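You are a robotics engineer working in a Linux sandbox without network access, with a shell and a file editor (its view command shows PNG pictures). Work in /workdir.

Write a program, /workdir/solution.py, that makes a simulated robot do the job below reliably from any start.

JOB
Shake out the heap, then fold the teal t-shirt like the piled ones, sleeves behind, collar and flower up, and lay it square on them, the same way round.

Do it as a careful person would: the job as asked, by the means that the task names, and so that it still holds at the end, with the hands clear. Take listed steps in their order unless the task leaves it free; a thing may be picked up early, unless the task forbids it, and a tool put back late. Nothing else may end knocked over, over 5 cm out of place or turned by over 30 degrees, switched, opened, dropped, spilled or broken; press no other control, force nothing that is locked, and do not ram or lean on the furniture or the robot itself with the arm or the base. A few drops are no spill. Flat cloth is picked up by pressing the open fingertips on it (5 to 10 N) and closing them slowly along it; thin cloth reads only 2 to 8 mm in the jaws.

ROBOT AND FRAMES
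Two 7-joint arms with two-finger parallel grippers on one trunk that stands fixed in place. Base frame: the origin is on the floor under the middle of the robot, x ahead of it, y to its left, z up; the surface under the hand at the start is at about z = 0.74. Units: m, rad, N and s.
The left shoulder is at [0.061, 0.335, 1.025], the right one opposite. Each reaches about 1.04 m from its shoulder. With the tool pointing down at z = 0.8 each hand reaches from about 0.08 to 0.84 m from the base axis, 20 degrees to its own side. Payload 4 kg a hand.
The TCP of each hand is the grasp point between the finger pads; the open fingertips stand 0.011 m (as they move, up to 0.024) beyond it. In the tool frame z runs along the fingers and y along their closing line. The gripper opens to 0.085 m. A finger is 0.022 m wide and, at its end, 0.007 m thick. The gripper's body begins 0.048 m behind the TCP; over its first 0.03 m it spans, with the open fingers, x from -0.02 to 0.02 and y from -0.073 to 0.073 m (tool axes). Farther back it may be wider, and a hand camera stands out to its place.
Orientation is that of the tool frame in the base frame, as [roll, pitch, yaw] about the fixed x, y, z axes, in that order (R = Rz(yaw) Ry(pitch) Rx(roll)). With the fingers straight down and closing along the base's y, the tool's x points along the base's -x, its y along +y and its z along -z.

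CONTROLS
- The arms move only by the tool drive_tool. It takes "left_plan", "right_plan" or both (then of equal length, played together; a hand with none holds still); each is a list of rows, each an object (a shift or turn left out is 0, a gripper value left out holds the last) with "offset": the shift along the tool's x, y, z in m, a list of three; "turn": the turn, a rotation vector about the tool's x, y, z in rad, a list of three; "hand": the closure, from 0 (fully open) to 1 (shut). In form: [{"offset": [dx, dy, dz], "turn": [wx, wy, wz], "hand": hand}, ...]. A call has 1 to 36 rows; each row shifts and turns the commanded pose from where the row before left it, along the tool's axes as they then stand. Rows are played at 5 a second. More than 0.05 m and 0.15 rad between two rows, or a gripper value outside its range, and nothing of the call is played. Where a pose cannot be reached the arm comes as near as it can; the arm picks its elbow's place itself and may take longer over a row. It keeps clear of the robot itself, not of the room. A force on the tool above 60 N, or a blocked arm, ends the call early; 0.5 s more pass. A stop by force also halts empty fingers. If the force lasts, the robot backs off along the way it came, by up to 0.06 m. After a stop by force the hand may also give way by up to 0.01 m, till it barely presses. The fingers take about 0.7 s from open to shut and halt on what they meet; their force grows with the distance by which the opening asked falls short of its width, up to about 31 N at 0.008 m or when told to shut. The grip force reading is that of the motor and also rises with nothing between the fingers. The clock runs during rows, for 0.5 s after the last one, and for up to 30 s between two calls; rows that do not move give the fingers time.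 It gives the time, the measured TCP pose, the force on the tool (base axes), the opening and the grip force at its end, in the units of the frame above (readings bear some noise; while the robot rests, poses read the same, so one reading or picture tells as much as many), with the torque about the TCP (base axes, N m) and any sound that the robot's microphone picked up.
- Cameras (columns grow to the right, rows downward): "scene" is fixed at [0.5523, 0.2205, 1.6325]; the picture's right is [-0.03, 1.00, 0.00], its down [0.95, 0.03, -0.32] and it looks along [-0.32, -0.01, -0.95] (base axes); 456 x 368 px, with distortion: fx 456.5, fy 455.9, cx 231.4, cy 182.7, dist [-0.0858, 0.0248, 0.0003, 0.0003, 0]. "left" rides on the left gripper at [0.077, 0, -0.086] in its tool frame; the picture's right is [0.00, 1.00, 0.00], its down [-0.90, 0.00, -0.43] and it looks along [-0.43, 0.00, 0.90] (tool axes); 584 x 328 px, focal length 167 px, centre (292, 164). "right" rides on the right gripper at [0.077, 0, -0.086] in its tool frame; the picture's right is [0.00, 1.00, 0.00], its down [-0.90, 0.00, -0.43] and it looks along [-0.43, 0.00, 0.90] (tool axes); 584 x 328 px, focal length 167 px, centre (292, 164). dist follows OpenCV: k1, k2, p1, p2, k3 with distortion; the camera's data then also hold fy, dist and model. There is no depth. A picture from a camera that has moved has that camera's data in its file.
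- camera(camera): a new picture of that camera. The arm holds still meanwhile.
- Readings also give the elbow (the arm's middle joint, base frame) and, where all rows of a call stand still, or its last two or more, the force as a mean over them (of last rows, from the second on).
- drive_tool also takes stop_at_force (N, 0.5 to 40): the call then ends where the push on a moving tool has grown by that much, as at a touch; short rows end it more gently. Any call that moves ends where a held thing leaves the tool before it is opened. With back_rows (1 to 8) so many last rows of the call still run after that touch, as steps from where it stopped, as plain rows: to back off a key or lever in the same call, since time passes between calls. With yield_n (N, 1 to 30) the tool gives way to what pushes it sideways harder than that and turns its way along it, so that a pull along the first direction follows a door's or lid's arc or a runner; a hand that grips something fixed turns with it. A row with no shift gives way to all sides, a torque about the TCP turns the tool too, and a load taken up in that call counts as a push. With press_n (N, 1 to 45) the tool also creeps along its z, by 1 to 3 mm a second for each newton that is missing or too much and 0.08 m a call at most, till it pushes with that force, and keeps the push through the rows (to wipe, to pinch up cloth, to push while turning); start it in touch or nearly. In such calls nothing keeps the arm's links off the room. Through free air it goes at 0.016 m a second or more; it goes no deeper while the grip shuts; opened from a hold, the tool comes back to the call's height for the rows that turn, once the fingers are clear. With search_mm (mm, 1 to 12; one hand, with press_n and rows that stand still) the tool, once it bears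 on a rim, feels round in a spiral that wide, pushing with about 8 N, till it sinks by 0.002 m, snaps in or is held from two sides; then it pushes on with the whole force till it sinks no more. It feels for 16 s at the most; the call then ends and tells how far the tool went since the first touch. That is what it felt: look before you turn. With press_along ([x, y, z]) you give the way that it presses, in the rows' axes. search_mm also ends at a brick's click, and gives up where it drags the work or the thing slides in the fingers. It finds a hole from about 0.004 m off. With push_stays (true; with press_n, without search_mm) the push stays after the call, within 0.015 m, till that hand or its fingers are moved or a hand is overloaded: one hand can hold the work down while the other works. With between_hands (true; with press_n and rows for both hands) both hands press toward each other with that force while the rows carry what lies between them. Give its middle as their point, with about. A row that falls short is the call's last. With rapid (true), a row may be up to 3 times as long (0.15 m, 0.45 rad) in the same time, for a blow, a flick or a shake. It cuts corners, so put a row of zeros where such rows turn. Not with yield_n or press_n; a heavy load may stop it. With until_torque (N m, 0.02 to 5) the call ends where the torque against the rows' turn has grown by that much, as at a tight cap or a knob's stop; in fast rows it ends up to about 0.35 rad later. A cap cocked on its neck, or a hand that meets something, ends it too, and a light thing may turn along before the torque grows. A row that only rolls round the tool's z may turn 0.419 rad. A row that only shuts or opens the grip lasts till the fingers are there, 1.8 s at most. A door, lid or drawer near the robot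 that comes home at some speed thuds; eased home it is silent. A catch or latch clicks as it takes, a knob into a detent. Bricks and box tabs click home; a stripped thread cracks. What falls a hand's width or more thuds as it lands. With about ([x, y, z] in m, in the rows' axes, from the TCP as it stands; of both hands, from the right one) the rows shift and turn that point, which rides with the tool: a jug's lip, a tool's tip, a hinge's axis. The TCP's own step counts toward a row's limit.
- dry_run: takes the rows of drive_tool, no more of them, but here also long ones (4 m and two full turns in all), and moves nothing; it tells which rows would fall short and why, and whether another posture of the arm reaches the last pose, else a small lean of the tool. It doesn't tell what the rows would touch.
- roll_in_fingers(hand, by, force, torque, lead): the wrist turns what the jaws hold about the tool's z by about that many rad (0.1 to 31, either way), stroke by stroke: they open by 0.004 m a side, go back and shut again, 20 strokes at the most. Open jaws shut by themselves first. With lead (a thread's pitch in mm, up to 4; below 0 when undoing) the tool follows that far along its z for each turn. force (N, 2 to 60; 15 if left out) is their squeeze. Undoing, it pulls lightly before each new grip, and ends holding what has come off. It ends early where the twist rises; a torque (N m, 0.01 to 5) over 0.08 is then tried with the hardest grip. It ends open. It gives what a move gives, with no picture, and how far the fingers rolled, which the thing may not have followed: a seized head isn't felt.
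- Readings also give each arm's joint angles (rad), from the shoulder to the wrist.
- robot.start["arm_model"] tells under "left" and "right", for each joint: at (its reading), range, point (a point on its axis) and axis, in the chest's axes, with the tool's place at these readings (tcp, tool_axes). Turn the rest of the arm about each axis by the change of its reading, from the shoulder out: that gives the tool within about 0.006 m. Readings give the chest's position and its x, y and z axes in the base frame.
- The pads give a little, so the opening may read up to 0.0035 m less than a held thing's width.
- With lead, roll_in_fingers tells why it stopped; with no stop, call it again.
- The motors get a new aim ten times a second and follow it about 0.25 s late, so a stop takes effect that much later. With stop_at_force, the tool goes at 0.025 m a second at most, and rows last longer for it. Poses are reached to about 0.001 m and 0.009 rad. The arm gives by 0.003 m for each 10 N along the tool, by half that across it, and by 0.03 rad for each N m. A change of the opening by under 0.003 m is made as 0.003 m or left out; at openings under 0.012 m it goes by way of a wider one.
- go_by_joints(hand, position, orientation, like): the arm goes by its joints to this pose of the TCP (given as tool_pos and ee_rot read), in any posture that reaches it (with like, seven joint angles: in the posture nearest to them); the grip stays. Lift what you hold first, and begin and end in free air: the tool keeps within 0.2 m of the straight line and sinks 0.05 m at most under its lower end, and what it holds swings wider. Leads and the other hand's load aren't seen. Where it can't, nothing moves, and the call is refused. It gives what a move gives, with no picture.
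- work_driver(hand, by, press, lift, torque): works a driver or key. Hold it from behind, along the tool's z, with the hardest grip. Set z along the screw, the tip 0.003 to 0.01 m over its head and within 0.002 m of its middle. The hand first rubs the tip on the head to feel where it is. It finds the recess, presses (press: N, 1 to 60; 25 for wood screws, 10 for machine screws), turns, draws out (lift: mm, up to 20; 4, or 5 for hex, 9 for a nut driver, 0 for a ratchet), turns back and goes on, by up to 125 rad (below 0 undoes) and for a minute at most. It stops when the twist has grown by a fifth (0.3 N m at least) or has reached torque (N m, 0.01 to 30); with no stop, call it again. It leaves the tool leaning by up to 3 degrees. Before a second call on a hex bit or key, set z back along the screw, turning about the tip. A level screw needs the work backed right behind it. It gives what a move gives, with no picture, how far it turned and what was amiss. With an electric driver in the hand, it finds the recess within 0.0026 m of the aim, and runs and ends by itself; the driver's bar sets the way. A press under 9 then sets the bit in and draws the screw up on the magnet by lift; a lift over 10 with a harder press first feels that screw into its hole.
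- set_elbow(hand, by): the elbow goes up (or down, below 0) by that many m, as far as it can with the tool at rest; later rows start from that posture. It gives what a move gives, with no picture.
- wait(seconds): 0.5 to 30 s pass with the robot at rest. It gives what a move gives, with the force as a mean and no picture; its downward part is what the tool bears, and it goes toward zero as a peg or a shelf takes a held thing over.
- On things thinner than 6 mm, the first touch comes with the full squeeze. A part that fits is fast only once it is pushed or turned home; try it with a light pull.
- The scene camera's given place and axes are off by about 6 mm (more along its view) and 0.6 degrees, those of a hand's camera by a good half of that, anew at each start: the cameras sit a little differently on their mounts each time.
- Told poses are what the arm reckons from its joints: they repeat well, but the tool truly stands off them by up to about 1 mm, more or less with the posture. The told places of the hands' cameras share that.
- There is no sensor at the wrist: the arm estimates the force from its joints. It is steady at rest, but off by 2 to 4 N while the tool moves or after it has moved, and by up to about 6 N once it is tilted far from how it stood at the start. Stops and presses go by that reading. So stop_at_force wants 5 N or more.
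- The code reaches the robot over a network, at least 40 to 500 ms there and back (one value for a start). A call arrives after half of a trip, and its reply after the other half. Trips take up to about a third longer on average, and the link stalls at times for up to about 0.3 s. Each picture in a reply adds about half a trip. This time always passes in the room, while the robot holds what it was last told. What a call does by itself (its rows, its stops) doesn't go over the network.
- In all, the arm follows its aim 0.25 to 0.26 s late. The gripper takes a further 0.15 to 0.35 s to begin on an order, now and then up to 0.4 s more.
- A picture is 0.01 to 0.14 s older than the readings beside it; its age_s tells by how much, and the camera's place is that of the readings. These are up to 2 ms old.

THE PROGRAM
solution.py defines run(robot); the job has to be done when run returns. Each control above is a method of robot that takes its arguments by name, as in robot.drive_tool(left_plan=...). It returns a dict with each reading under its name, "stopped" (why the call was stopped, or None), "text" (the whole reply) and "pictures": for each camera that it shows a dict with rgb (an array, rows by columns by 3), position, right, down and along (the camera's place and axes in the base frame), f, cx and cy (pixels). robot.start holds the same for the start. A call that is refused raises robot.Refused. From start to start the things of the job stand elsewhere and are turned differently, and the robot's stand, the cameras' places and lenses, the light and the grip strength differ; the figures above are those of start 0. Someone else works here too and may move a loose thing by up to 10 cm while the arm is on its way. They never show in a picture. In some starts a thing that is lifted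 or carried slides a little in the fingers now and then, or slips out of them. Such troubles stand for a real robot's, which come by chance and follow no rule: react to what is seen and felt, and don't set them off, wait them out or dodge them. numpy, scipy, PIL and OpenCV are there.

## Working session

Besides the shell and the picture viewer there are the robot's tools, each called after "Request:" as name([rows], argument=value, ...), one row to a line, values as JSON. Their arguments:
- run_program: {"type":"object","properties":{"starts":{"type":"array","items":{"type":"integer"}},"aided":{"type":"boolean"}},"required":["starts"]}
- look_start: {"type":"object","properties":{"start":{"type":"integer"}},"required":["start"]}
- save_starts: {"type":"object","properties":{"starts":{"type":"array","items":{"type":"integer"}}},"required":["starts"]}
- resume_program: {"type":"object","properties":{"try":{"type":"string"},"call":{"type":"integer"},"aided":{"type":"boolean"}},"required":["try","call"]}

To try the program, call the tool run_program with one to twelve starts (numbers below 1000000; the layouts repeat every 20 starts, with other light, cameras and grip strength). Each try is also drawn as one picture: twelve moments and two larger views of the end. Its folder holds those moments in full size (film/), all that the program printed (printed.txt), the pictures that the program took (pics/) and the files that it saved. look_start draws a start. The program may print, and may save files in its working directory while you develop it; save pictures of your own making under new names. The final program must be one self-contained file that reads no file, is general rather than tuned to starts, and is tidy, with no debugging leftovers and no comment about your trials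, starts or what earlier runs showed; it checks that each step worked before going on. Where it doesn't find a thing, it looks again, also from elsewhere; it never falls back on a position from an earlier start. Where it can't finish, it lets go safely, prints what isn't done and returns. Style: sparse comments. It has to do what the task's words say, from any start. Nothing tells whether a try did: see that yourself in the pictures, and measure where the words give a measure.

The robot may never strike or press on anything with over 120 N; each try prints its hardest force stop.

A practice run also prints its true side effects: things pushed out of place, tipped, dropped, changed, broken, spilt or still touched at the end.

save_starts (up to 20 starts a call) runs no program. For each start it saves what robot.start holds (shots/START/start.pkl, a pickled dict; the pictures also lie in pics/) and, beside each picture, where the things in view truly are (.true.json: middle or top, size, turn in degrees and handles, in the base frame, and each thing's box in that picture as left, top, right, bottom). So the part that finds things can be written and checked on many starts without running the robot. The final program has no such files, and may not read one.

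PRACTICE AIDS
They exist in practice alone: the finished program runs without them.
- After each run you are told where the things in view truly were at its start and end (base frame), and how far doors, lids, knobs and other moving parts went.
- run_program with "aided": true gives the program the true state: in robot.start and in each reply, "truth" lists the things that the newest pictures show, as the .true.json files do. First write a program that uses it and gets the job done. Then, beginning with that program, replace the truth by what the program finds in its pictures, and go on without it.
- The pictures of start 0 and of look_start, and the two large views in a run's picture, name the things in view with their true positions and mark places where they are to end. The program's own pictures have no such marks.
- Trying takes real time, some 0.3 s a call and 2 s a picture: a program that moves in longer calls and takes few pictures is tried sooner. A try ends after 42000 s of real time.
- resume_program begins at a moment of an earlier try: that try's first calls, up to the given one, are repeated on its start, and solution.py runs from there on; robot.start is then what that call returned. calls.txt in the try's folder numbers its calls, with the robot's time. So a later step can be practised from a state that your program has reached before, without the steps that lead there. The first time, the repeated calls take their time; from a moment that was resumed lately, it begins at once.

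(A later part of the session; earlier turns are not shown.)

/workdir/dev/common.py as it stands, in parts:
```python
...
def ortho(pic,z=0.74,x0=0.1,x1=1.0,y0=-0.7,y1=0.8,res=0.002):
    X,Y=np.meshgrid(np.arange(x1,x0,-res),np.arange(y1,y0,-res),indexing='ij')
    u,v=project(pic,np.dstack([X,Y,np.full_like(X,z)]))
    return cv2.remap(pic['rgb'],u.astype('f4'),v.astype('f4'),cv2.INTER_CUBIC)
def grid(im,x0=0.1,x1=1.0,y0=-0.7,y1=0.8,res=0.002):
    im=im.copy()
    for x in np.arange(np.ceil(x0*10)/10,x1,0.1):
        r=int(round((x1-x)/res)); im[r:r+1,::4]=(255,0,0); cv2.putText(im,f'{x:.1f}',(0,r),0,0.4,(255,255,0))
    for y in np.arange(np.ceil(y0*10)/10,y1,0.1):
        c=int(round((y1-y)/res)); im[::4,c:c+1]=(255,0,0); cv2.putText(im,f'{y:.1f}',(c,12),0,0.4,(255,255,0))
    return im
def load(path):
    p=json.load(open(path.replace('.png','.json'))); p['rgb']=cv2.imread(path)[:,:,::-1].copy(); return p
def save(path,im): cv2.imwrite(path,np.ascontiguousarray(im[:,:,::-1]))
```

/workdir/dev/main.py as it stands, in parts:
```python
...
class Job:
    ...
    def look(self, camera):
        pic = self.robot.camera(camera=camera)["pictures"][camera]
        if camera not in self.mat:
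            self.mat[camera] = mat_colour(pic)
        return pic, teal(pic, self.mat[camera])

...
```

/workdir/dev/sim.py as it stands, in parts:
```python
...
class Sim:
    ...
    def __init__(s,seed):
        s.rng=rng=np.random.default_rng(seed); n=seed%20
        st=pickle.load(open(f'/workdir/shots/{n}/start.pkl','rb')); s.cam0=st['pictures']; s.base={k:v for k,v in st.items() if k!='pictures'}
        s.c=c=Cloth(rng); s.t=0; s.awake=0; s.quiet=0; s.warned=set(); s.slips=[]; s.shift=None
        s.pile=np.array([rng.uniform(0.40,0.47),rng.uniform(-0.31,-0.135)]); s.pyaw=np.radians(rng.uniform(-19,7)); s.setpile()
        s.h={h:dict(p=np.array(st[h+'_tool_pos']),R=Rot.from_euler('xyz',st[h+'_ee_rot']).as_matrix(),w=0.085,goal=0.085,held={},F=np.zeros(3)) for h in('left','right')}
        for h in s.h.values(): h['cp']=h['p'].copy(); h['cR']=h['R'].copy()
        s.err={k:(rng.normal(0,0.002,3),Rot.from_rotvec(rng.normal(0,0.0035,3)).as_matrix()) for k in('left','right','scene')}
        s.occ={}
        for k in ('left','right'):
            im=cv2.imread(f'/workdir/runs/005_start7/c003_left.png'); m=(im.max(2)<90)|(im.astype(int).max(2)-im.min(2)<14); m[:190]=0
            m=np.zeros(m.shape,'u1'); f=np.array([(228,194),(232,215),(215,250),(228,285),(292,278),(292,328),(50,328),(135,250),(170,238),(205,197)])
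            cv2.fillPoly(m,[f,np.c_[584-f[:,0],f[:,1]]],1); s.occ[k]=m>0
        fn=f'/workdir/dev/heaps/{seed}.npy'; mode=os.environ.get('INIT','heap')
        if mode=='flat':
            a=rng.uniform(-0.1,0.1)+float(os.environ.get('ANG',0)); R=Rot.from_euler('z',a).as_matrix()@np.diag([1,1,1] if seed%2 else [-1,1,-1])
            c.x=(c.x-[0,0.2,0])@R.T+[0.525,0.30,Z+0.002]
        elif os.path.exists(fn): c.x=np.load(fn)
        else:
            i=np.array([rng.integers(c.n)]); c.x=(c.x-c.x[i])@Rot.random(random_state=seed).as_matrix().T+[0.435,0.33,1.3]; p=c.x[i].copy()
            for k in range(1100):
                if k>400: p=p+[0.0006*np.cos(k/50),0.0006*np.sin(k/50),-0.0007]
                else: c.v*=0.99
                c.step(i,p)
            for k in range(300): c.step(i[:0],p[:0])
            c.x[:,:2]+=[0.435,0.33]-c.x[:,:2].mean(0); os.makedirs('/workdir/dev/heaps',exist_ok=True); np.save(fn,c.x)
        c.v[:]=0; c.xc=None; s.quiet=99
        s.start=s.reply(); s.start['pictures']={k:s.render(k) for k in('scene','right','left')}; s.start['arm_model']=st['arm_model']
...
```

```bash
cd /workdir; cat runs/006_start1/log.txt | cut -c1-230 | head -150
```

```text
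# options 1 {'main': <function arm_test at 0x7f1bff3c9800>, 'kind': 'tip', 'jaws': 0.04, 'up': True, 'steps': ['corners', 'hem', 'again']}
1 t=8.5 rt=21 [arm_test/get_ready/go_by_joints] go_by_joints hand=right
      r p=[0.42, -0.06, 1.04] F=[0.7, 0.4, 0.7] w=0.0852 g=0.0 q=[0.7, 0.2, -0.0, 1.7, 0.1, 1.0, -0.4] e=[0.13, -0.28, 1.44]
2 t=16.2 rt=42 [arm_test/get_ready/go_by_joints] go_by_joints hand=left
      l p=[0.3, 0.3, 1.13] F=[0.0, 0.9, 2.3] w=0.0852 g=0.1 q=[0.1, -0.5, -0.0, 2.0, 0.1, 1.2, -0.2] e=[-0.14, 0.36, 1.39]
3 t=17.1 rt=44 [_run_code/arm_test/get_ready] drive_tool left_plan=1 right_plan=1
      l p=[0.3, 0.3, 1.131] err=[0, 1, 1],0.01 F=[-0.4, 1.3, 1.8] w=0.0852 g=0.0 q=[0.1, -0.5, -0.1, 2.0, 0.1, 1.2, -0.2] e=[-0.14, 0.36, 1.39]
      r p=[0.42, -0.059, 1.041] err=[0, 1, 1],0.01 F=[-0.5, -0.4, 1.0] w=0.0852 g=0.0 q=[0.7, 0.2, -0.0, 1.7, 0.0, 1.0, -0.4] e=[0.13, -0.28, 1.44]
4 t=17.1 rt=46 [_run_code/arm_test/get_ready] camera left own=[[0.428, 0.269, 0.741], [0.408, 0.319, 0.742], [0.426, 0.428, 0.741], [0.493, 0.273, 0.741]] neck=[0.436, 0.342, 0.797] open=0.18 top=0.857
5 t=17.1 rt=47 [_run_code/arm_test/get_ready] camera right own=[[0.428, 0.269, 0.741], [0.408, 0.319, 0.742], [0.426, 0.428, 0.741], [0.493, 0.273, 0.741]] neck=[0.436, 0.342, 0.797] open=0.18 top=0.857
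6 t=18.7 rt=51 [arm_test/find_pile/flower_ray] drive_tool right_plan=2 rapid=True
      r p=[0.37, -0.08, 1.04] err=[0, 0, 0],0.01 F=[1.5, -0.2, 2.8] w=0.0852 g=0.1 q=[1.0, 0.1, 0.2, 1.8, 0.2, 1.0, -1.0] e=[0.08, -0.3, 1.44]
7 t=18.7 rt=52 [arm_test/find_pile/flower_ray] camera right own=[[0.428, 0.269, 0.741], [0.408, 0.319, 0.742], [0.426, 0.428, 0.741], [0.493, 0.273, 0.741]] neck=[0.436, 0.342, 0.797] open=0.18 top=0.857
8 t=21.5 rt=59 [arm_test/find_pile/flower_ray] drive_tool right_plan=6 rapid=True
      r p=[0.33, -0.436, 1.039] err=[0, 1, -1],0.01 F=[-0.1, -0.7, 3.2] w=0.0852 g=0.0 q=[0.8, -0.5, 0.8, 2.1, 0.4, 1.1, -0.1] e=[-0.07, -0.47, 1.4]
9 t=21.5 rt=61 [arm_test/find_pile/flower_ray] camera right own=[[0.428, 0.269, 0.741], [0.408, 0.319, 0.742], [0.426, 0.428, 0.741], [0.493, 0.273, 0.741]] neck=[0.436, 0.342, 0.797] open=0.18 top=0.857
10 t=23.8 rt=67 [arm_test/find_pile/flower_ray] drive_tool right_plan=3 rapid=True
      r p=[0.351, -0.253, 1.04] err=[-1, 0, 0],0.01 F=[2.0, -2.3, 3.7] w=0.0852 g=0.0 q=[0.9, -0.2, 0.4, 2.1, 0.3, 1.0, -0.6] e=[0.0, -0.41, 1.43]
11 t=23.8 rt=68 [arm_test/find_pile/flower_ray] camera right own=[[0.428, 0.269, 0.741], [0.408, 0.319, 0.742], [0.426, 0.428, 0.741], [0.493, 0.273, 0.741]] neck=[0.436, 0.342, 0.797] open=0.18 top=0.857
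# pile [0.424, -0.244] -10.163 0.212 0.18 0.045
12 t=25.6 rt=73 [_run_code/arm_test/survey] drive_tool left_plan=4 right_plan=4 rapid=True
      l p=[0.3, 0.3, 1.13] err=[0, 1, 0],0.01 F=[-3.0, -0.7, 0.6] w=0.0852 g=0.0 q=[0.1, -0.5, -0.1, 2.0, 0.1, 1.2, -0.2] e=[-0.14, 0.36, 1.39]
      r p=[0.42, -0.06, 1.04] err=[0, 0, 0],0.00 F=[1.0, -2.1, 0.3] w=0.0852 g=0.1 q=[0.9, 0.2, 0.3, 1.7, -0.0, 1.0, -0.3] e=[0.12, -0.27, 1.44]
13 t=26.8 rt=75 [arm_test/survey/settle] wait seconds=0.5
14 t=26.8 rt=77 [_run_code/arm_test/survey] camera left own=[[0.428, 0.269, 0.741], [0.408, 0.319, 0.742], [0.426, 0.428, 0.741], [0.493, 0.273, 0.741]] neck=[0.436, 0.342, 0.797] open=0.18 top=0.857
15 t=28.8 rt=82 [_run_code/arm_test/pinch] drive_tool left_plan=5 rapid=True
      l p=[0.431, 0.413, 0.874] err=[0, 0, -1],0.01 F=[-1.1, 1.0, -0.2] w=0.0401 g=0.0 q=[-0.1, 0.4, 0.2, 2.0, -0.1, 0.8, -0.7] e=[0.23, 0.35, 1.41]
16 t=28.8 rt=83 [arm_test/pinch/drift] camera left own=[[0.428, 0.269, 0.741], [0.408, 0.319, 0.742], [0.426, 0.428, 0.741], [0.493, 0.273, 0.741]] neck=[0.436, 0.342, 0.797] open=0.18 top=0.857
# drift left [-0.004, -0.002] 0.045
17 t=37.7 rt=303 [_run_code/arm_test/pinch] drive_tool left_plan=10
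      l p=[0.427, 0.412, 0.767] err=[-1, 1, 5],0.01 F=[-3.5, 1.5, 13.6] w=0.0065 g=12.1 q=[-0.1, 0.6, 0.1, 2.1, -0.2, 0.4, -0.7] e=[0.31, 0.37, 1.36]
18 t=37.7 rt=309 [_run_module_as_main/_run_code/arm_test] camera left own=[[0.428, 0.269, 0.741], [0.408, 0.319, 0.742], [0.432, 0.428, 0.742], [0.493, 0.273, 0.741]] neck=[0.435, 0.353, 0.788] open=0.18 top=0.853
19 t=41.8 rt=392 [_run_module_as_main/_run_code/arm_test] drive_tool left_plan=11 rapid=True
      l p=[0.94, 0.4, 1.158] err=[0, 0, -2],0.01 F=[-3.1, -0.9, 0.8] w=0.0048 g=26.7 q=[-0.1, 0.9, -0.0, 0.6, 0.0, 0.8, 0.1] e=[0.38, 0.36, 1.3]
20 t=43.2 rt=421 [_run_module_as_main/_run_code/arm_test] drive_tool left_plan=5 rapid=True STOP stopped in row 5 (left hand): the force on the tool passed its limit at 82 N (the readings are from after the  || stops so far: 1, th
      l p=[0.969, 0.411, 1.097] err=[-11, -9, 237],0.24 F=[-7.0, 1.3, 4.9] w=0.0048 g=26.7 q=[-0.1, 0.9, -0.0, 0.7, 0.0, 0.5, 0.1] e=[0.39, 0.37, 1.28]
21 t=47.5 rt=472 [_run_code/arm_test/let_go] drive_tool left_plan=6 right_plan=6 || stops so far: 1, the hardest at 82 N
      l p=[0.92, 0.406, 1.122] err=[3, -1, -6],0.02 F=[-2.0, -0.2, -0.4] w=0.0797 g=0.1 q=[-0.1, 0.8, -0.0, 0.9, 0.0, 0.5, 0.1] e=[0.35, 0.37, 1.33]
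      r p=[0.408, -0.066, 1.098] err=[0, 1, -1],0.00 F=[0.8, -1.7, 0.6] w=0.0799 g=0.1 q=[0.9, 0.1, 0.3, 1.6, 0.0, 1.2, -0.3] e=[0.1, -0.29, 1.44]
22 t=49.6 rt=476 [_run_module_as_main/_run_code/arm_test] drive_tool left_plan=4 rapid=True || stops so far: 1, the hardest at 82 N
      l p=[0.748, 0.399, 0.988] err=[-1, -1, -2],0.03 F=[-0.7, 0.2, 0.9] w=0.0797 g=0.0 q=[-0.1, 1.0, -0.0, 0.5, 0.0, 1.6, 0.1] e=[0.41, 0.37, 1.26]
23 t=49.6 rt=477 [_run_module_as_main/_run_code/arm_test] camera left own=[[0.957, 0.486, 0.741], [1.003, 0.362, 0.742], [1.013, 0.465, 0.75], [0.869, 0.407, 0.741]] neck=[0.982, 0.47, 0.776] open=0.17 top=0.834
# STEP corners
24 t=53.5 rt=485 [_run_code/arm_test/state] drive_tool left_plan=9 right_plan=9 rapid=True || stops so far: 1, the hardest at 82 N
      l p=[0.303, 0.299, 1.14] err=[3, -1, 10],0.03 F=[0.1, 1.5, 1.3] w=0.0852 g=0.0 q=[-0.2, -0.5, -0.2, 2.0, -0.1, 1.2, 0.0] e=[-0.14, 0.3, 1.4]
      r p=[0.42, -0.059, 1.04] err=[0, 1, 0],0.01 F=[1.6, -1.8, 1.1] w=0.0852 g=0.1 q=[0.9, 0.2, 0.3, 1.7, -0.0, 1.0, -0.3] e=[0.12, -0.27, 1.44]
25 t=54.6 rt=487 [arm_test/state/settle] wait seconds=0.5 || stops so far: 1, the hardest at 82 N
26 t=56.5 rt=492 [arm_test/next_corners/pinch] drive_tool left_plan=6 right_plan=6 rapid=True || stops so far: 1, the hardest at 82 N
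      l p=[0.548, 0.437, 0.875] err=[1, 0, 1],0.01 F=[-1.9, 1.2, -0.6] w=0.0564 g=0.1 q=[-0.2, 0.6, 0.1, 1.6, -0.0, 0.9, -0.1] e=[0.3, 0.38, 1.37]
      r p=[0.295, 0.066, 0.874] err=[-2, -1, 0],0.01 F=[1.2, -1.8, 0.1] w=0.0564 g=0.0 q=[1.0, 0.5, 0.0, 1.7, -0.0, 0.9, 0.3] e=[0.18, -0.14, 1.38]
27 t=62.1 rt=508 [arm_test/next_corners/pinch] drive_tool left_plan=10 right_plan=10 || stops so far: 1, the hardest at 82 N
      l p=[0.55, 0.436, 0.764] err=[2, -1, 2],0.01 F=[0.2, 1.1, 5.0] w=0.0 g=22.5 q=[-0.2, 0.8, 0.0, 1.7, -0.0, 0.7, -0.1] e=[0.35, 0.4, 1.32]
      r p=[0.296, 0.066, 0.764] err=[-1, 0, 2],0.01 F=[0.2, 0.2, 5.1] w=0.0 g=21.7 q=[1.0, 0.7, 0.0, 1.8, -0.0, 0.6, 0.3] e=[0.21, -0.09, 1.33]
28 t=65.3 rt=519 [arm_test/next_corners/spread] drive_tool left_plan=9 right_plan=9 rapid=True || stops so far: 1, the hardest at 82 N
      l p=[0.599, 0.473, 1.181] err=[-1, -1, 1],0.00 F=[-0.4, 0.0, 0.2] w=0.0 g=21.7 q=[0.0, 0.2, 0.4, 1.4, -0.1, 1.0, -1.2] e=[0.14, 0.33, 1.44]
      r p=[0.6, 0.047, 1.179] err=[0, 1, -1],0.00 F=[0.7, -1.9, 3.1] w=0.0 g=21.7 q=[0.6, 0.4, 0.1, 1.0, -0.0, 1.1, 1.0] e=[0.21, -0.23, 1.4]
29 t=69.9 rt=540 [arm_test/next_corners/spread] drive_tool left_plan=17 right_plan=17 rapid=True || stops so far: 1, the hardest at 82 N
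      l p=[0.3, 0.438, 0.771] err=[0, 1, -1],0.01 F=[0.1, 1.7, 1.0] w=0.0 g=21.6 q=[-0.3, 0.5, 0.1, 2.5, -0.4, 0.2, -0.8] e=[0.26, 0.4, 1.39]
      r p=[0.299, -0.001, 0.772] err=[-1, -1, 0],0.00 F=[1.5, -2.4, 3.4] w=0.0 g=22.1 q=[1.0, 0.7, 0.0, 2.0, -0.1, 0.5, 0.7] e=[0.21, -0.12, 1.36]
30 t=72.5 rt=551 [next_corners/spread/let_go] drive_tool left_plan=6 right_plan=6 || stops so far: 1, the hardest at 82 N
      l p=[0.3, 0.438, 0.832] err=[0, 1, 0],0.01 F=[-2.0, 2.5, -0.1] w=0.0497 g=0.1 q=[-0.2, 0.3, 0.3, 2.4, -0.2, 0.4, -0.9] e=[0.19, 0.36, 1.42]
      r p=[0.3, -0.002, 0.832] err=[0, -2, 0],0.00 F=[-0.1, -2.8, 0.2] w=0.0499 g=0.1 q=[1.0, 0.5, 0.1, 2.0, -0.1, 0.7, 0.7] e=[0.18, -0.16, 1.39]
# STEP hem
31 t=75.5 rt=562 [_run_code/arm_test/state] drive_tool left_plan=8 right_plan=8 rapid=True || stops so far: 1, the hardest at 82 N
      l p=[0.299, 0.301, 1.129] err=[-1, 1, -1],0.00 F=[-0.4, 0.3, 0.6] w=0.0852 g=0.0 q=[0.3, -0.5, 0.0, 2.0, 0.1, 1.2, -0.3] e=[-0.13, 0.4, 1.39]
      r p=[0.419, -0.06, 1.039] err=[-1, 0, -1],0.01 F=[0.6, -1.0, 2.9] w=0.0852 g=0.1 q=[1.0, 0.2, 0.4, 1.7, -0.1, 1.0, -0.3] e=[0.11, -0.26, 1.44]
32 t=76.7 rt=566 [arm_test/state/settle] wait seconds=0.5 || stops so far: 1, the hardest at 82 N
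# hem face up left near
33 t=80.9 rt=582 [arm_test/lay_by_hem/pinch] drive_tool left_plan=8 right_plan=8 rapid=True || stops so far: 1, the hardest at 82 N
      l p=[0.554, 0.417, 0.875] err=[0, 0, 1],0.00 F=[-1.7, 1.6, 1.7] w=0.0463 g=0.1 q=[-0.1, 0.6, 0.1, 1.6, -0.1, 1.0, 1.8] e=[0.3, 0.36, 1.37]
      r p=[0.555, 0.162, 0.875] err=[1, -1, 1],0.00 F=[0.4, -1.6, 0.2] w=0.0461 g=0.2 q=[1.0, 1.2, 0.8, 0.6, -0.7, 1.6, -2.1] e=[0.29, -0.02, 1.19]
34 t=86.3 rt=603 [arm_test/lay_by_hem/pinch] drive_tool left_plan=10 right_plan=10 || stops so far: 1, the hardest at 82 N
      l p=[0.554, 0.418, 0.764] err=[0, 0, 2],0.00 F=[-1.9, 1.2, 6.1] w=0.0 g=21.5 q=[-0.1, 0.8, 0.1, 1.7, -0.1, 0.7, 1.8] e=[0.36, 0.37, 1.32]
      r p=[0.555, 0.162, 0.764] err=[1, -1, 2],0.00 F=[0.8, 1.3, 2.9] w=0.0 g=19.1 q=[1.0, 1.3, 0.8, 0.7, -0.7, 1.4, -2.1] e=[0.29, 0.0, 1.14]
35 t=89.1 rt=616 [_run_code/arm_test/lay_by_hem] drive_tool left_plan=7 right_plan=7 rapid=True || stops so far: 1, the hardest at 82 N
      l p=[0.529, 0.367, 1.211] err=[-1, 0, 1],0.01 F=[-3.4, 1.1, 1.4] w=0.0 g=22.0 q=[-0.0, -0.1, 0.1, 1.6, 0.0, 1.0, 1.6] e=[0.03, 0.33, 1.44]
      r p=[0.53, 0.114, 1.209] err=[0, 1, -1],0.00 F=[1.0, -3.0, 2.1] w=0.0 g=19.4 q=[1.3, 0.5, 1.0, 1.1, -0.6, 1.2, -2.0] e=[0.12, -0.15, 1.4]
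36 t=92.3 rt=633 [_run_code/arm_test/lay_by_hem] drive_tool left_plan=11 right_plan=11 rapid=True || stops so far: 1, the hardest at 82 N
      l p=[0.392, 0.461, 1.17] err=[0, 1, 0],0.01 F=[-0.2, 0.7, 0.3] w=0.0 g=21.6 q=[-1.2, -0.3, -0.5, 1.8, -0.4, 1.1, 0.8] e=[0.01, 0.2, 1.42]
      r p=[0.657, 0.461, 1.176] err=[0, 1, 6],0.01 F=[1.1, -2.2, 4.3] w=0.0 g=19.7 q=[0.9, 1.1, 0.1, 0.5, -0.4, 0.1, -0.6] e=[0.28, -0.03, 1.23]
37 t=96.6 rt=648 [_run_code/arm_test/lay_by_hem] drive_tool left_plan=13 right_plan=13 rapid=True || stops so far: 1, the hardest at 82 N
      l p=[0.395, 0.037, 0.771] err=[2, 1, 1],0.01 F=[-3.4, 2.5, 1.4] w=0.0 g=22.0 q=[-1.9, -0.9, -2.2, 1.8, -0.9, 0.9, 0.1] e=[0.15, 0.01, 1.28]
      r p=[0.658, 0.034, 0.771] err=[1, -2, 1],0.00 F=[2.5, -0.8, 0.2] w=0.0 g=19.8 q=[0.6, 1.2, 0.2, 0.6, -0.2, 1.3, -0.5] e=[0.39, -0.11, 1.16]
38 t=99.8 rt=656 [arm_test/lay_by_hem/let_go] drive_tool left_plan=6 right_plan=6 || stops so far: 1, the hardest at 82 N
      l p=[0.395, 0.037, 0.831] err=[2, 1, 1],0.01 F=[-1.9, 1.2, -1.4] w=0.036 g=0.0 q=[-1.8, -0.8, -2.1, 1.8, -0.8, 1.0, 0.1] e=[0.13, 0.03, 1.31]
      r p=[0.658, 0.034, 0.831] err=[1, -2, 1],0.00 F=[0.7, -0.5, 2.9] w=0.036 g=0.1 q=[0.6, 1.2, 0.2, 0.5, -0.2, 1.4, -0.5] e=[0.38, -0.11, 1.18]
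# STEP again
39 t=103.5 rt=666 [_run_code/arm_test/state] drive_tool left_plan=7 right_plan=7 rapid=True || stops so far: 1, the hardest at 82 N
      l p=[0.3, 0.3, 1.131] err=[0, 0, 1],0.00 F=[-3.5, -0.9, 0.2] w=0.0852 g=0.1 q=[-0.6, -0.6, -0.3, 2.0, -0.3, 1.2, 0.3] e=[-0.13, 0.21, 1.38]
      r p=[0.422, -0.06, 1.04] err=[2, 0, 0],0.00 F=[0.5, -1.3, 1.6] w=0.0852 g=0.0 q=[0.9, 0.2, 0.2, 1.7, -0.0, 1.0, -0.3] e=[0.12, -0.27, 1.44]
40 t=104.6 rt=669 [arm_test/state/settle] wait seconds=0.5 || stops so far: 1, the hardest at 82 N
# hem face up left far
41 t=109.2 rt=683 [arm_test/lay_by_hem/pinch] drive_tool left_plan=13 right_plan=13 rapid=True || stops so far: 1, the hardest at 82 N
      l p=[0.397, 0.022, 0.874] err=[0, 0, 0],0.01 F=[-2.7, 2.4, 0.8] w=0.0463 g=0.1 q=[-1.8, -0.8, -2.0, 1.7, -0.8, 1.2, -0.1] e=[0.11, 0.02, 1.31]
      r p=[0.649, 0.048, 0.874] err=[-1, -1, -1],0.00 F=[2.0, -2.5, 1.1] w=0.0461 g=0.0 q=[0.4, 1.2, -0.8, 0.6, 0.7, 1.5, 2.5] e=[0.42, -0.18, 1.19]
42 t=114.2 rt=700 [arm_test/lay_by_hem/pinch] drive_tool left_plan=10 right_plan=10 || stops so far: 1, the hardest at 82 N
      l p=[0.399, 0.022, 0.764] err=[2, 1, 1],0.00 F=[-1.6, 2.2, 6.2] w=0.0 g=21.8 q=[-1.8, -1.0, -2.1, 1.8, -1.0, 1.0, 0.0] e=[0.14, -0.01, 1.25]
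      r p=[0.65, 0.047, 0.764] err=[0, -1, 2],0.01 F=[1.7, -0.6, 5.9] w=0.0 g=21.6 q=[0.4, 1.3, -0.8, 0.6, 0.8, 1.4, 2.4] e=[0.44, -0.18, 1.13]
43 t=117.5 rt=714 [_run_code/arm_test/lay_by_hem] drive_tool left_plan=10 right_plan=10 rapid=True || stops so far: 1, the hardest at 82 N
      l p=[0.529, 0.367, 1.21] err=[-1, 0, 0],0.00 F=[-2.0, -0.3, -1.6] w=0.0 g=21.7 q=[-0.4, -0.1, -0.3, 1.6, -0.1, 1.0, 1.7] e=[0.03, 0.32, 1.44]
      r p=[0.528, 0.111, 1.21] err=[-2, -2, 0],0.01 F=[1.0, -2.1, 1.7] w=0.0 g=21.8 q=[0.9, 0.4, 0.2, 1.1, -0.1, 1.0, 0.9] e=[0.16, -0.22, 1.42]
44 t=121.6 rt=736 [_run_code/arm_test/lay_by_hem] drive_tool left_plan=11 right_plan=11 rapid=True || stops so far: 1, the hardest at 82 N
      l p=[0.608, 0.5, 1.171] err=[-1, -1, 1],0.00 F=[-0.2, 1.0, 0.2] w=0.0 g=21.8 q=[-0.9, 0.4, -0.9, 1.3, 0.4, 1.1, 3.1] e=[0.14, 0.45, 1.42]
      r p=[0.347, 0.474, 1.172] err=[0, -1, 2],0.00 F=[-1.6, -3.6, 1.0] w=0.0 g=21.8 q=[1.4, 0.9, 0.9, 0.6, -0.9, 1.0, -0.9] e=[0.11, -0.01, 1.29]
45 t=125.9 rt=759 [_run_code/arm_test/lay_by_hem] drive_tool left_plan=14 right_plan=14 rapid=True || stops so far: 1, the hardest at 82 N
      l p=[0.656, 0.05, 0.77] err=[1, 1, 0],0.01 F=[-3.1, 1.9, 1.0] w=0.0 g=21.9 q=[0.2, 1.2, -0.6, 0.9, 0.6, 1.2, 2.3] e=[0.44, 0.25, 1.19]
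      r p=[0.391, 0.022, 0.769] err=[-1, -1, -1],0.00 F=[1.9, -1.1, 3.0] w=0.0 g=21.4 q=[1.3, 0.9, 0.7, 1.7, -0.8, 0.8, -0.1] e=[0.16, -0.02, 1.29]
46 t=128.7 rt=772 [arm_test/lay_by_hem/let_go] drive_tool left_plan=6 right_plan=6 || stops so far: 1, the hardest at 82 N
      l p=[0.656, 0.049, 0.831] err=[1, 0, 1],0.01 F=[-1.1, 1.4, 0.9] w=0.036 g=0.0 q=[0.2, 1.1, -0.6, 0.9, 0.6, 1.3, 2.3] e=[0.43, 0.25, 1.22]
      r p=[0.391, 0.023, 0.83] err=[-1, 0, 0],0.01 F=[1.4, -0.4, -0.5] w=0.036 g=0.1 q=[1.3, 0.8, 0.8, 1.7, -0.7, 1.0, -0.2] e=[0.14, -0.05, 1.33]
```

```bash
cd /workdir; sed -n 490,535p dev/main.py; for d in 006_start0 006_start1 006_start2 007_start3 007_start5 007_start7; do echo == $d; cat runs/$d/printed.txt | head -12 | cut -c1-300; awk '/^[0-9]/{t=$0} /^      l /{ match($0,/e=\[[^]]*\]/); e=substr($0,RSTART+3,RLENGTH-4); split(e,a,","); if (a[2]+0>0.44) print substr(t,1,90), $0}' runs/$d/log.txt | sed 's/ \+/ /g' | cut -c1-260; done
```

```text
                         "right": dict(WAITING._asdict(), opening=FULL_OPENING)}, paired=True)
        arms.settle()
        for camera in ("left", "right"):
            pic, mask = self.look(camera)
            found = blobs(to_map(pic, self.pile.blank(pic, mask), 0.006), 0.008)
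            if found:
                self.patch = Patch(found[0])
                return self.patch
        raise Setback("the shirt was not found")

    def drift(self, hand, xy):
        """How far the cloth round xy lies from where it was seen before, by a look from close by."""
        pic, mask = self.look(hand)
        now = ndimage.binary_fill_holes(to_map(pic, self.pile.blank(pic, mask), 0.006))
        (i, j), half, most = to_cell(xy), 20, 6
        before, now = (np.pad(m, half + most).astype(np.float32) for m in (self.patch.mask, now))
        window = before[i + most:i + most + 2 * half + 1, j + most:j + most + 2 * half + 1]
        size = 2 * (half + most) + 1
        misfit = cv2.matchTemplate(now[i:i + size, j:j + size], window, cv2.TM_SQDIFF) / window.size
        shifts = np.moveaxis(np.indices(misfit.shape), 0, -1) - most
        best = np.unravel_index((misfit + 0.0006 * (shifts ** 2).sum(2)).argmin(), misfit.shape)
        log("drift", hand, -CELL * shifts[best], float(misfit[best]))
        if misfit[best] > 0.2:
            raise Setback("the shirt has moved")
        return -CELL * shifts[best]

    # Handling

    def pinch(self, grips, jaws=None):
        """Presses the open fingertips on the cloth and closes them along it."""
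        arms, jaws = self.arms, jaws or JAWS

        def over(grip, height, **more):
            tilt = norm(grip.lean)
            up = np.append(np.sin(tilt) * unit(grip.lean), np.cos(tilt))
            p = above(grip.xy, height + 0.011 * np.sin(tilt)) + FINGERTIP * up
            return dict(p=p, facing=grip.facing, lean=grip.lean, **more)

        arms.move({hand: over(grip, 0.11, opening=jaws) for hand, grip in grips.items()}, paired=True)
        grips = {hand: grip._replace(xy=grip.xy + self.drift(hand, grip.xy)) for hand, grip in grips.items()}
        todo = dict(grips)
        for feel in (False, True, True):
            def leg(height, **more):
                return {hand: over(grip, height, **more) for hand, grip in todo.items()}

            if feel:
== 006_start0
Not done: a move was stopped
27 t=67.1 rt=456 [arm_test/next_corners/pinch] drive_tool left_plan=10 right_plan=10 || st l p=[0.296, 0.521, 0.764] err=[-1, 0, 2],0.00 F=[-1.9, 1.6, 5.7] w=0.0 g=19.8 q=[-0.7, 0.6, 0.0, 2.3, -0.1, 0.2, -1.1] e=[0.24, 0.47, 1.38]
== 006_start1
44 t=121.6 rt=736 [_run_code/arm_test/lay_by_hem] drive_tool left_plan=11 right_plan=11 ra l p=[0.608, 0.5, 1.171] err=[-1, -1, 1],0.00 F=[-0.2, 1.0, 0.2] w=0.0 g=21.8 q=[-0.9, 0.4, -0.9, 1.3, 0.4, 1.1, 3.1] e=[0.14, 0.45, 1.42]
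== 006_start2
Not done: a move was stopped
38 t=97.3 rt=544 [_run_code/arm_test/state] drive_tool left_plan=8 right_plan=8 rapid=True l p=[0.3, 0.301, 1.13] err=[0, 1, 1],0.01 F=[0.0, 1.2, 0.7] w=0.0852 g=0.2 q=[0.9, -0.6, 0.2, 2.0, 0.4, 1.3, -0.7] e=[-0.07, 0.5, 1.38]
== 007_start3
59 t=190.5 rt=1199 [_run_code/arm_test/place] drive_tool left_plan=9 right_plan=9 rapid=Tr l p=[0.306, 0.277, 1.129] err=[6, -23, -1],0.07 F=[-0.4, -0.9, 2.1] w=0.0359 g=0.2 q=[1.2, -0.5, 0.3, 2.0, 0.5, 1.4, -1.0] e=[-0.01, 0.53, 1.39]
== 007_start5
51 t=151.1 rt=1077 [_run_code/arm_test/place] drive_tool left_plan=8 right_plan=8 rapid=Tr l p=[0.299, 0.3, 1.13] err=[-1, -1, 0],0.01 F=[-0.2, -1.4, 0.1] w=0.0361 g=0.1 q=[0.9, -0.5, 0.2, 2.0, 0.4, 1.3, -0.7] e=[-0.07, 0.5, 1.38]
== 007_start7
Not done: a move was stopped
28 t=65.3 rt=634 [_run_code/arm_test/lay_by_hem] drive_tool left_plan=10 right_plan=10 rap l p=[0.515, 0.359, 1.191] err=[-15, -8, -19],0.11 F=[1.3, -2.7, -0.4] w=0.0 g=35.8 q=[-1.2, 0.7, -2.1, 1.6, 1.1, 1.5, 0.7] e=[0.14, 0.57, 1.36]
```

```bash
cd /workdir; python3 -c "
import pickle,numpy as np
s=pickle.load(open('shots/0/start.pkl','rb'))
import pprint; pprint.pprint(s['arm_model'],width=200,compact=True)
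"; cat dev/base.py | head -60
```

```text
{'left': {'at': [0.11816, 0.15341, 0.64368, 1.49679, -0.09215, 1.52175, -2.61712],
          'axis': [[0.0, 0.0, -1.0], [0.118, 0.993, 0.0], [0.1517, -0.018, 0.9883], [-0.4946, 0.8643, 0.0917], [0.8647, 0.5, -0.0488], [-0.5006, 0.8657, -0.0002], [0.0003, 0.0, -1.0]],
          'point': [[0.06, 0.33, -0.1284], [0.0606, 0.3353, 0.0], [0.0933, 0.3379, 0.2079], [0.1284, 0.3286, 0.4152], [0.3117, 0.4273, 0.4045], [0.4034, 0.4801, 0.3993], [0.4036, 0.4799, 0.2319]],
          'range': [[-3.05433, 3.05433], [-2.19911, 2.19911], [-3.05433, 3.05433], [0.03491, 2.53073], [-3.05433, 3.05433], [-2.04204, 2.04204], [-3.05433, 3.05433]],
          'slides': [False, False, False, False, False, False, False],
          'tcp': [0.4036, 0.4799, 0.0898],
          'tool_axes': [[-1.0, 0.0002, -0.0003], [0.0002, 1.0, 0.0], [0.0003, 0.0, -1.0]]},
 'right': {'at': [0.90949, 0.47857, 0.0171, 1.3001, -0.00977, 1.36258, 2.24798],
           'axis': [[0.0, 0.0, 1.0], [-0.7892, 0.6142, 0.0], [-0.2828, -0.3634, -0.8877], [-0.7797, 0.6261, -0.0079], [-0.614, -0.7619, 0.2062], [-0.7784, 0.6277, 0.0017], [0.001, -0.0015, 1.0]],
           'point': [[0.06, -0.33, -0.1284], [0.0642, -0.3333, 0.0], [0.1288, -0.2608, 0.1867], [0.1833, -0.1803, 0.3734], [0.3063, -0.0175, 0.3304], [0.3712, 0.0633, 0.3086],
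                     [0.3709, 0.0637, 0.1411]],
           'range': [[-3.05433, 3.05433], [-2.19911, 2.19911], [-3.05433, 3.05433], [0.03491, 2.53073], [-3.05433, 3.05433], [-2.04204, 2.04204], [-3.05433, 3.05433]],
           'slides': [False, False, False, False, False, False, False],
           'tcp': [0.3708, 0.0639, -0.0009],
           'tool_axes': [[-1.0, 0.0015, 0.001], [0.0015, 1.0, 0.0015], [-0.001, 0.0015, -1.0]]}}
import cv2
import numpy as np
from scipy import ndimage
from scipy.spatial.transform import Rotation as Rot

TABLE = 0.74
HANDS = ("left", "right")
OTHER = {"left": "right", "right": "left"}
SHOULDER = {"left": np.array([0.06, 0.333, 1.025]), "right": np.array([0.06, -0.333, 1.025])}
WRIST = 0.31
REACH = 0.70
LENS = np.array([0.077, 0.0, -0.086])
FINGERTIP = 0.023
CELL = 0.002
X_MAX, Y_MAX = 1.0, 0.68
MAP_SHAPE = (400, 620)


def unit(v):
    v = np.asarray(v, float)
    return v / max(np.linalg.norm(v), 1e-9)


def heading(v):
    return float(np.arctan2(v[1], v[0]))


def toward(angle):
    return np.array([np.cos(angle), np.sin(angle)])


def wrap(angle, period=2 * np.pi):
    return (angle + period / 2) % period - period / 2


def above(xy, height):
    return np.array([xy[0], xy[1], TABLE + height])


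def project(pic, points):
    d = np.asarray(points, np.float32) - np.asarray(pic["position"], np.float32)
    x, y, z = (d @ np.asarray(pic[k], np.float32) for k in ("right", "down", "along"))
    ahead = z > 1e-3
    z = np.maximum(z, 1e-3)
    x, y = x / z, y / z
    if pic.get("dist") is not None:
        k1, k2, p1, p2, k3 = (float(k) for k in pic["dist"])
        r2 = np.minimum(x * x + y * y, 1.0)
        gain = 1 + r2 * (k1 + r2 * (k2 + r2 * k3))
        x, y = (x * gain + 2 * p1 * x * y + p2 * (r2 + 2 * x * x),
                y * gain + 2 * p2 * x * y + p1 * (r2 + 2 * y * y))
    u = pic["f"] * x + pic["cx"]
    v = pic.get("fy", pic["f"]) * y + pic["cy"]
    return np.where(ahead, u, -1e4).astype(np.float32), np.where(ahead, v, -1e4).astype(np.float32)


def cell_to_xy(cells):
    return np.array([X_MAX, Y_MAX]) - np.asarray(cells, float) * CELL
```

```bash
cd /workdir; ls runs/007_start3 | head -50; head -c 1500 runs/007_start3/calls.txt; echo; cat shots/3/pics/*scene*.true.json | head -c 2500; cat dev/om.py dev/common.py
```

```text
c004_left.json
c004_left.png
c005_right.json
c005_right.png
c007_right.json
c007_right.png
c009_right.json
c009_right.png
c011_right.json
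c011_right.png
c014_left.json
c014_left.png
c016_left.json
c016_left.png
c018_left.json
c018_left.png
c023_left.json
c023_left.png
c055_scene.json
c055_scene.png
c056_left.json
c056_left.png
c061_right.json
c061_right.png
c062_left.json
c062_left.png
calls.txt
film
film.png
log.txt
pics
printed.txt
solution.py
1 8.8 s go_by_joints
2 17.1 s go_by_joints
3 18.2 s drive_tool
4 18.6 s camera
5 19.1 s camera
6 20.7 s drive_tool
7 21.1 s camera
8 24.2 s drive_tool
9 24.6 s camera
10 27.0 s drive_tool
11 27.4 s camera
12 29.6 s drive_tool
13 31.0 s wait
14 31.3 s camera
15 33.5 s drive_tool
16 33.9 s camera
17 39.3 s drive_tool
18 39.8 s camera
19 43.2 s drive_tool
20 45.1 s drive_tool
21 48.3 s drive_tool
22 50.7 s drive_tool
23 51.0 s camera
24 55.1 s drive_tool
25 56.5 s wait
26 60.2 s drive_tool
27 66.9 s drive_tool
28 70.1 s drive_tool
29 74.2 s drive_tool
30 78.8 s drive_tool
31 82.3 s drive_tool
32 85.7 s drive_tool
33 87.1 s wait
34 90.3 s drive_tool
35 96.1 s drive_tool
36 100.7 s drive_tool
37 103.6 s drive_tool
38 107.5 s drive_tool
39 108.9 s wait
40 111.2 s drive_tool
41 121.0 s drive_tool
42 125.1 s drive_tool
43 128.5 s drive_tool
44 132.6 s drive_tool
45 133.9 s wait
46 136.9 s drive_tool
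47 142.5 s drive_tool
48 146.5 s drive_tool
49 150.0 s drive_tool
50 153.9 s drive_tool
51 155.3 s wait
52 158.8 s drive_tool
53 173.6 s drive_tool
54 179.4 s drive_tool
55 179.8 s camera
56 180.3 s camera
57 183.6 s drive_tool
58 186.3 s drive_tool
59 190.5 s drive_tool
60 192.9 s drive_tool
61 193.4 s camera
62 194.0 s camera

{"time_s": 0.0, "things": [{"name": "teal t-shirt", "centre": [0.438, 0.335, 0.772], "corners": [[0.537, 0.291, 0.742], [0.368, 0.435, 0.744], [0.337, 0.386, 0.744], [0.486, 0.218, 0.748]], "top_z": 0.851, "own_corners": [[0.359, 0.331, 0.741], [0.431, 0.34, 0.741], [0.487, 0.237, 0.741], [0.383, 0.412, 0.741]], "lies_open": 0.2, "neck": [0.522, 0.313, 0.745], "box": [193, 231, 320, 323]}, {"name": "folded teal t-shirt", "centre": [0.42, -0.251, 0.78], "size": [0.189, 0.229, 0.021], "yaw": -93.0, "tilt": 0, "foot_top_z": [0.77, 0.791], "box": [-3, 100, 62, 210]}, {"name": "folded teal t-shirt", "centre": [0.418, -0.263, 0.759], "size": [0.189, 0.229, 0.021], "yaw": -96.0, "tilt": 0, "foot_top_z": [0.747, 0.771], "box": [-2, 103, 66, 210]}, {"name": "pile board", "centre": [0.418, -0.256, 0.744], "size": [0.28, 0.32, 0.009], "yaw": -95.0, "tilt": 0, "foot_top_z": [0.74, 0.749], "box": [-3, 78, 103, 255]}]}import sys; sys.path.insert(0,'/workdir/dev')
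from common import *
# om.py out cols res files... : top-down views with true corners
out,cols,res=sys.argv[1],int(sys.argv[2]),float(sys.argv[3]); ims=[]
import os
B=dict(zip(('x0','x1','y0','y1'),eval(os.environ.get('BOX','(0.2,0.8,-0.02,0.64)'))),res=res)
for f in sys.argv[4:]:
    p=load(f); im=ortho(p,float(os.environ.get('Z',0.745)),**B)
    im=np.clip(im*(150/max(60,np.percentile(im[...,1],70))),0,255).astype('u1')
    for x in np.arange(0.1,1,0.1):
        r=int((B['x1']-x)/res); cv2.putText(im,f'-{x:.1f}',(0,r+3),0,0.35,(255,255,0))
    for y in np.arange(-0.5,0.7,0.1):
        c=int((B['y1']-y)/res); cv2.putText(im,f'|{y:.1f}',(c-1,im.shape[0]-3),0,0.35,(255,255,0))
    for t in p.get('truth') or []:
        if t['name']=='teal t-shirt':
            for n,q in zip('HHSSN',t['own_corners']+[t['neck']]):
                c=(int((B['y1']-q[1])/res),int((B['x1']-q[0])/res)); cv2.circle(im,c,2,(255,0,0),-1); cv2.putText(im,n,(c[0]+3,c[1]),0,0.4,(255,0,0))
    cv2.putText(im,f.split('start')[-1][:-4]+' '+p.get('tag',''),(2,12),0,0.42,(255,255,255),1); ims.append(im)
while len(ims)%cols: ims.append(np.zeros_like(ims[0]))
save(out,np.vstack([np.hstack(ims[i:i+cols]) for i in range(0,len(ims),cols)]))
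import cv2, numpy as np, json, pickle
def project(pic, P):
    P=np.asarray(P,float); d=P-np.asarray(pic['position'])
    z=d@np.asarray(pic['along']); zz=np.maximum(z,1e-3)
    x=d@np.asarray(pic['right'])/zz; y=d@np.asarray(pic['down'])/zz
    ok=z>1e-3
    if pic.get('dist') is not None:
        k1,k2,p1,p2,k3=pic['dist']; r2=x*x+y*y
        ok&=r2<1.0
        g=1+k1*r2+k2*r2**2+k3*r2**3
        x,y=x*g+2*p1*x*y+p2*(r2+2*x*x), y*g+p1*(r2+2*y*y)+2*p2*x*y
    u=pic['f']*x+pic['cx']; v=pic.get('fy',pic['f'])*y+pic['cy']
    return np.where(ok,u,-1e4),np.where(ok,v,-1e4)
def ortho(pic,z=0.74,x0=0.1,x1=1.0,y0=-0.7,y1=0.8,res=0.002):
    X,Y=np.meshgrid(np.arange(x1,x0,-res),np.arange(y1,y0,-res),indexing='ij')
    u,v=project(pic,np.dstack([X,Y,np.full_like(X,z)]))
    return cv2.remap(pic['rgb'],u.astype('f4'),v.astype('f4'),cv2.INTER_CUBIC)
def grid(im,x0=0.1,x1=1.0,y0=-0.7,y1=0.8,res=0.002):
    im=im.copy()
    for x in np.arange(np.ceil(x0*10)/10,x1,0.1):
        r=int(round((x1-x)/res)); im[r:r+1,::4]=(255,0,0); cv2.putText(im,f'{x:.1f}',(0,r),0,0.4,(255,255,0))
    for y in np.arange(np.ceil(y0*10)/10,y1,0.1):
        c=int(round((y1-y)/res)); im[::4,c:c+1]=(255,0,0); cv2.putText(im,f'{y:.1f}',(c,12),0,0.4,(255,255,0))
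    return im
def load(path):
    p=json.load(open(path.replace('.png','.json'))); p['rgb']=cv2.imread(path)[:,:,::-1].copy(); return p
def save(path,im): cv2.imwrite(path,np.ascontiguousarray(im[:,:,::-1]))
```

```bash
cd /workdir; cat > /tmp/wall.py <<'E'
import sys; sys.path.insert(0,'/workdir/dev')
from common import *
ims=[]
for n in (0,1,2,3,5,7,11,14):
    s=pickle.load(open(f'shots/{n}/start.pkl','rb'))
    im=grid(ortho(s['pictures']['left'],0.74,0.1,1.1,-0.2,0.9,0.003),0.1,1.1,-0.2,0.9,0.003)
    cv2.putText(im,str(n),(5,30),0,0.7,(255,255,255),2); ims.append(im[:333,:366])
save('/tmp/wall.png',np.vstack([np.hstack(ims[:4]),np.hstack(ims[4:])]))
E
python3 /tmp/wall.py
```

```text
(no output)
```

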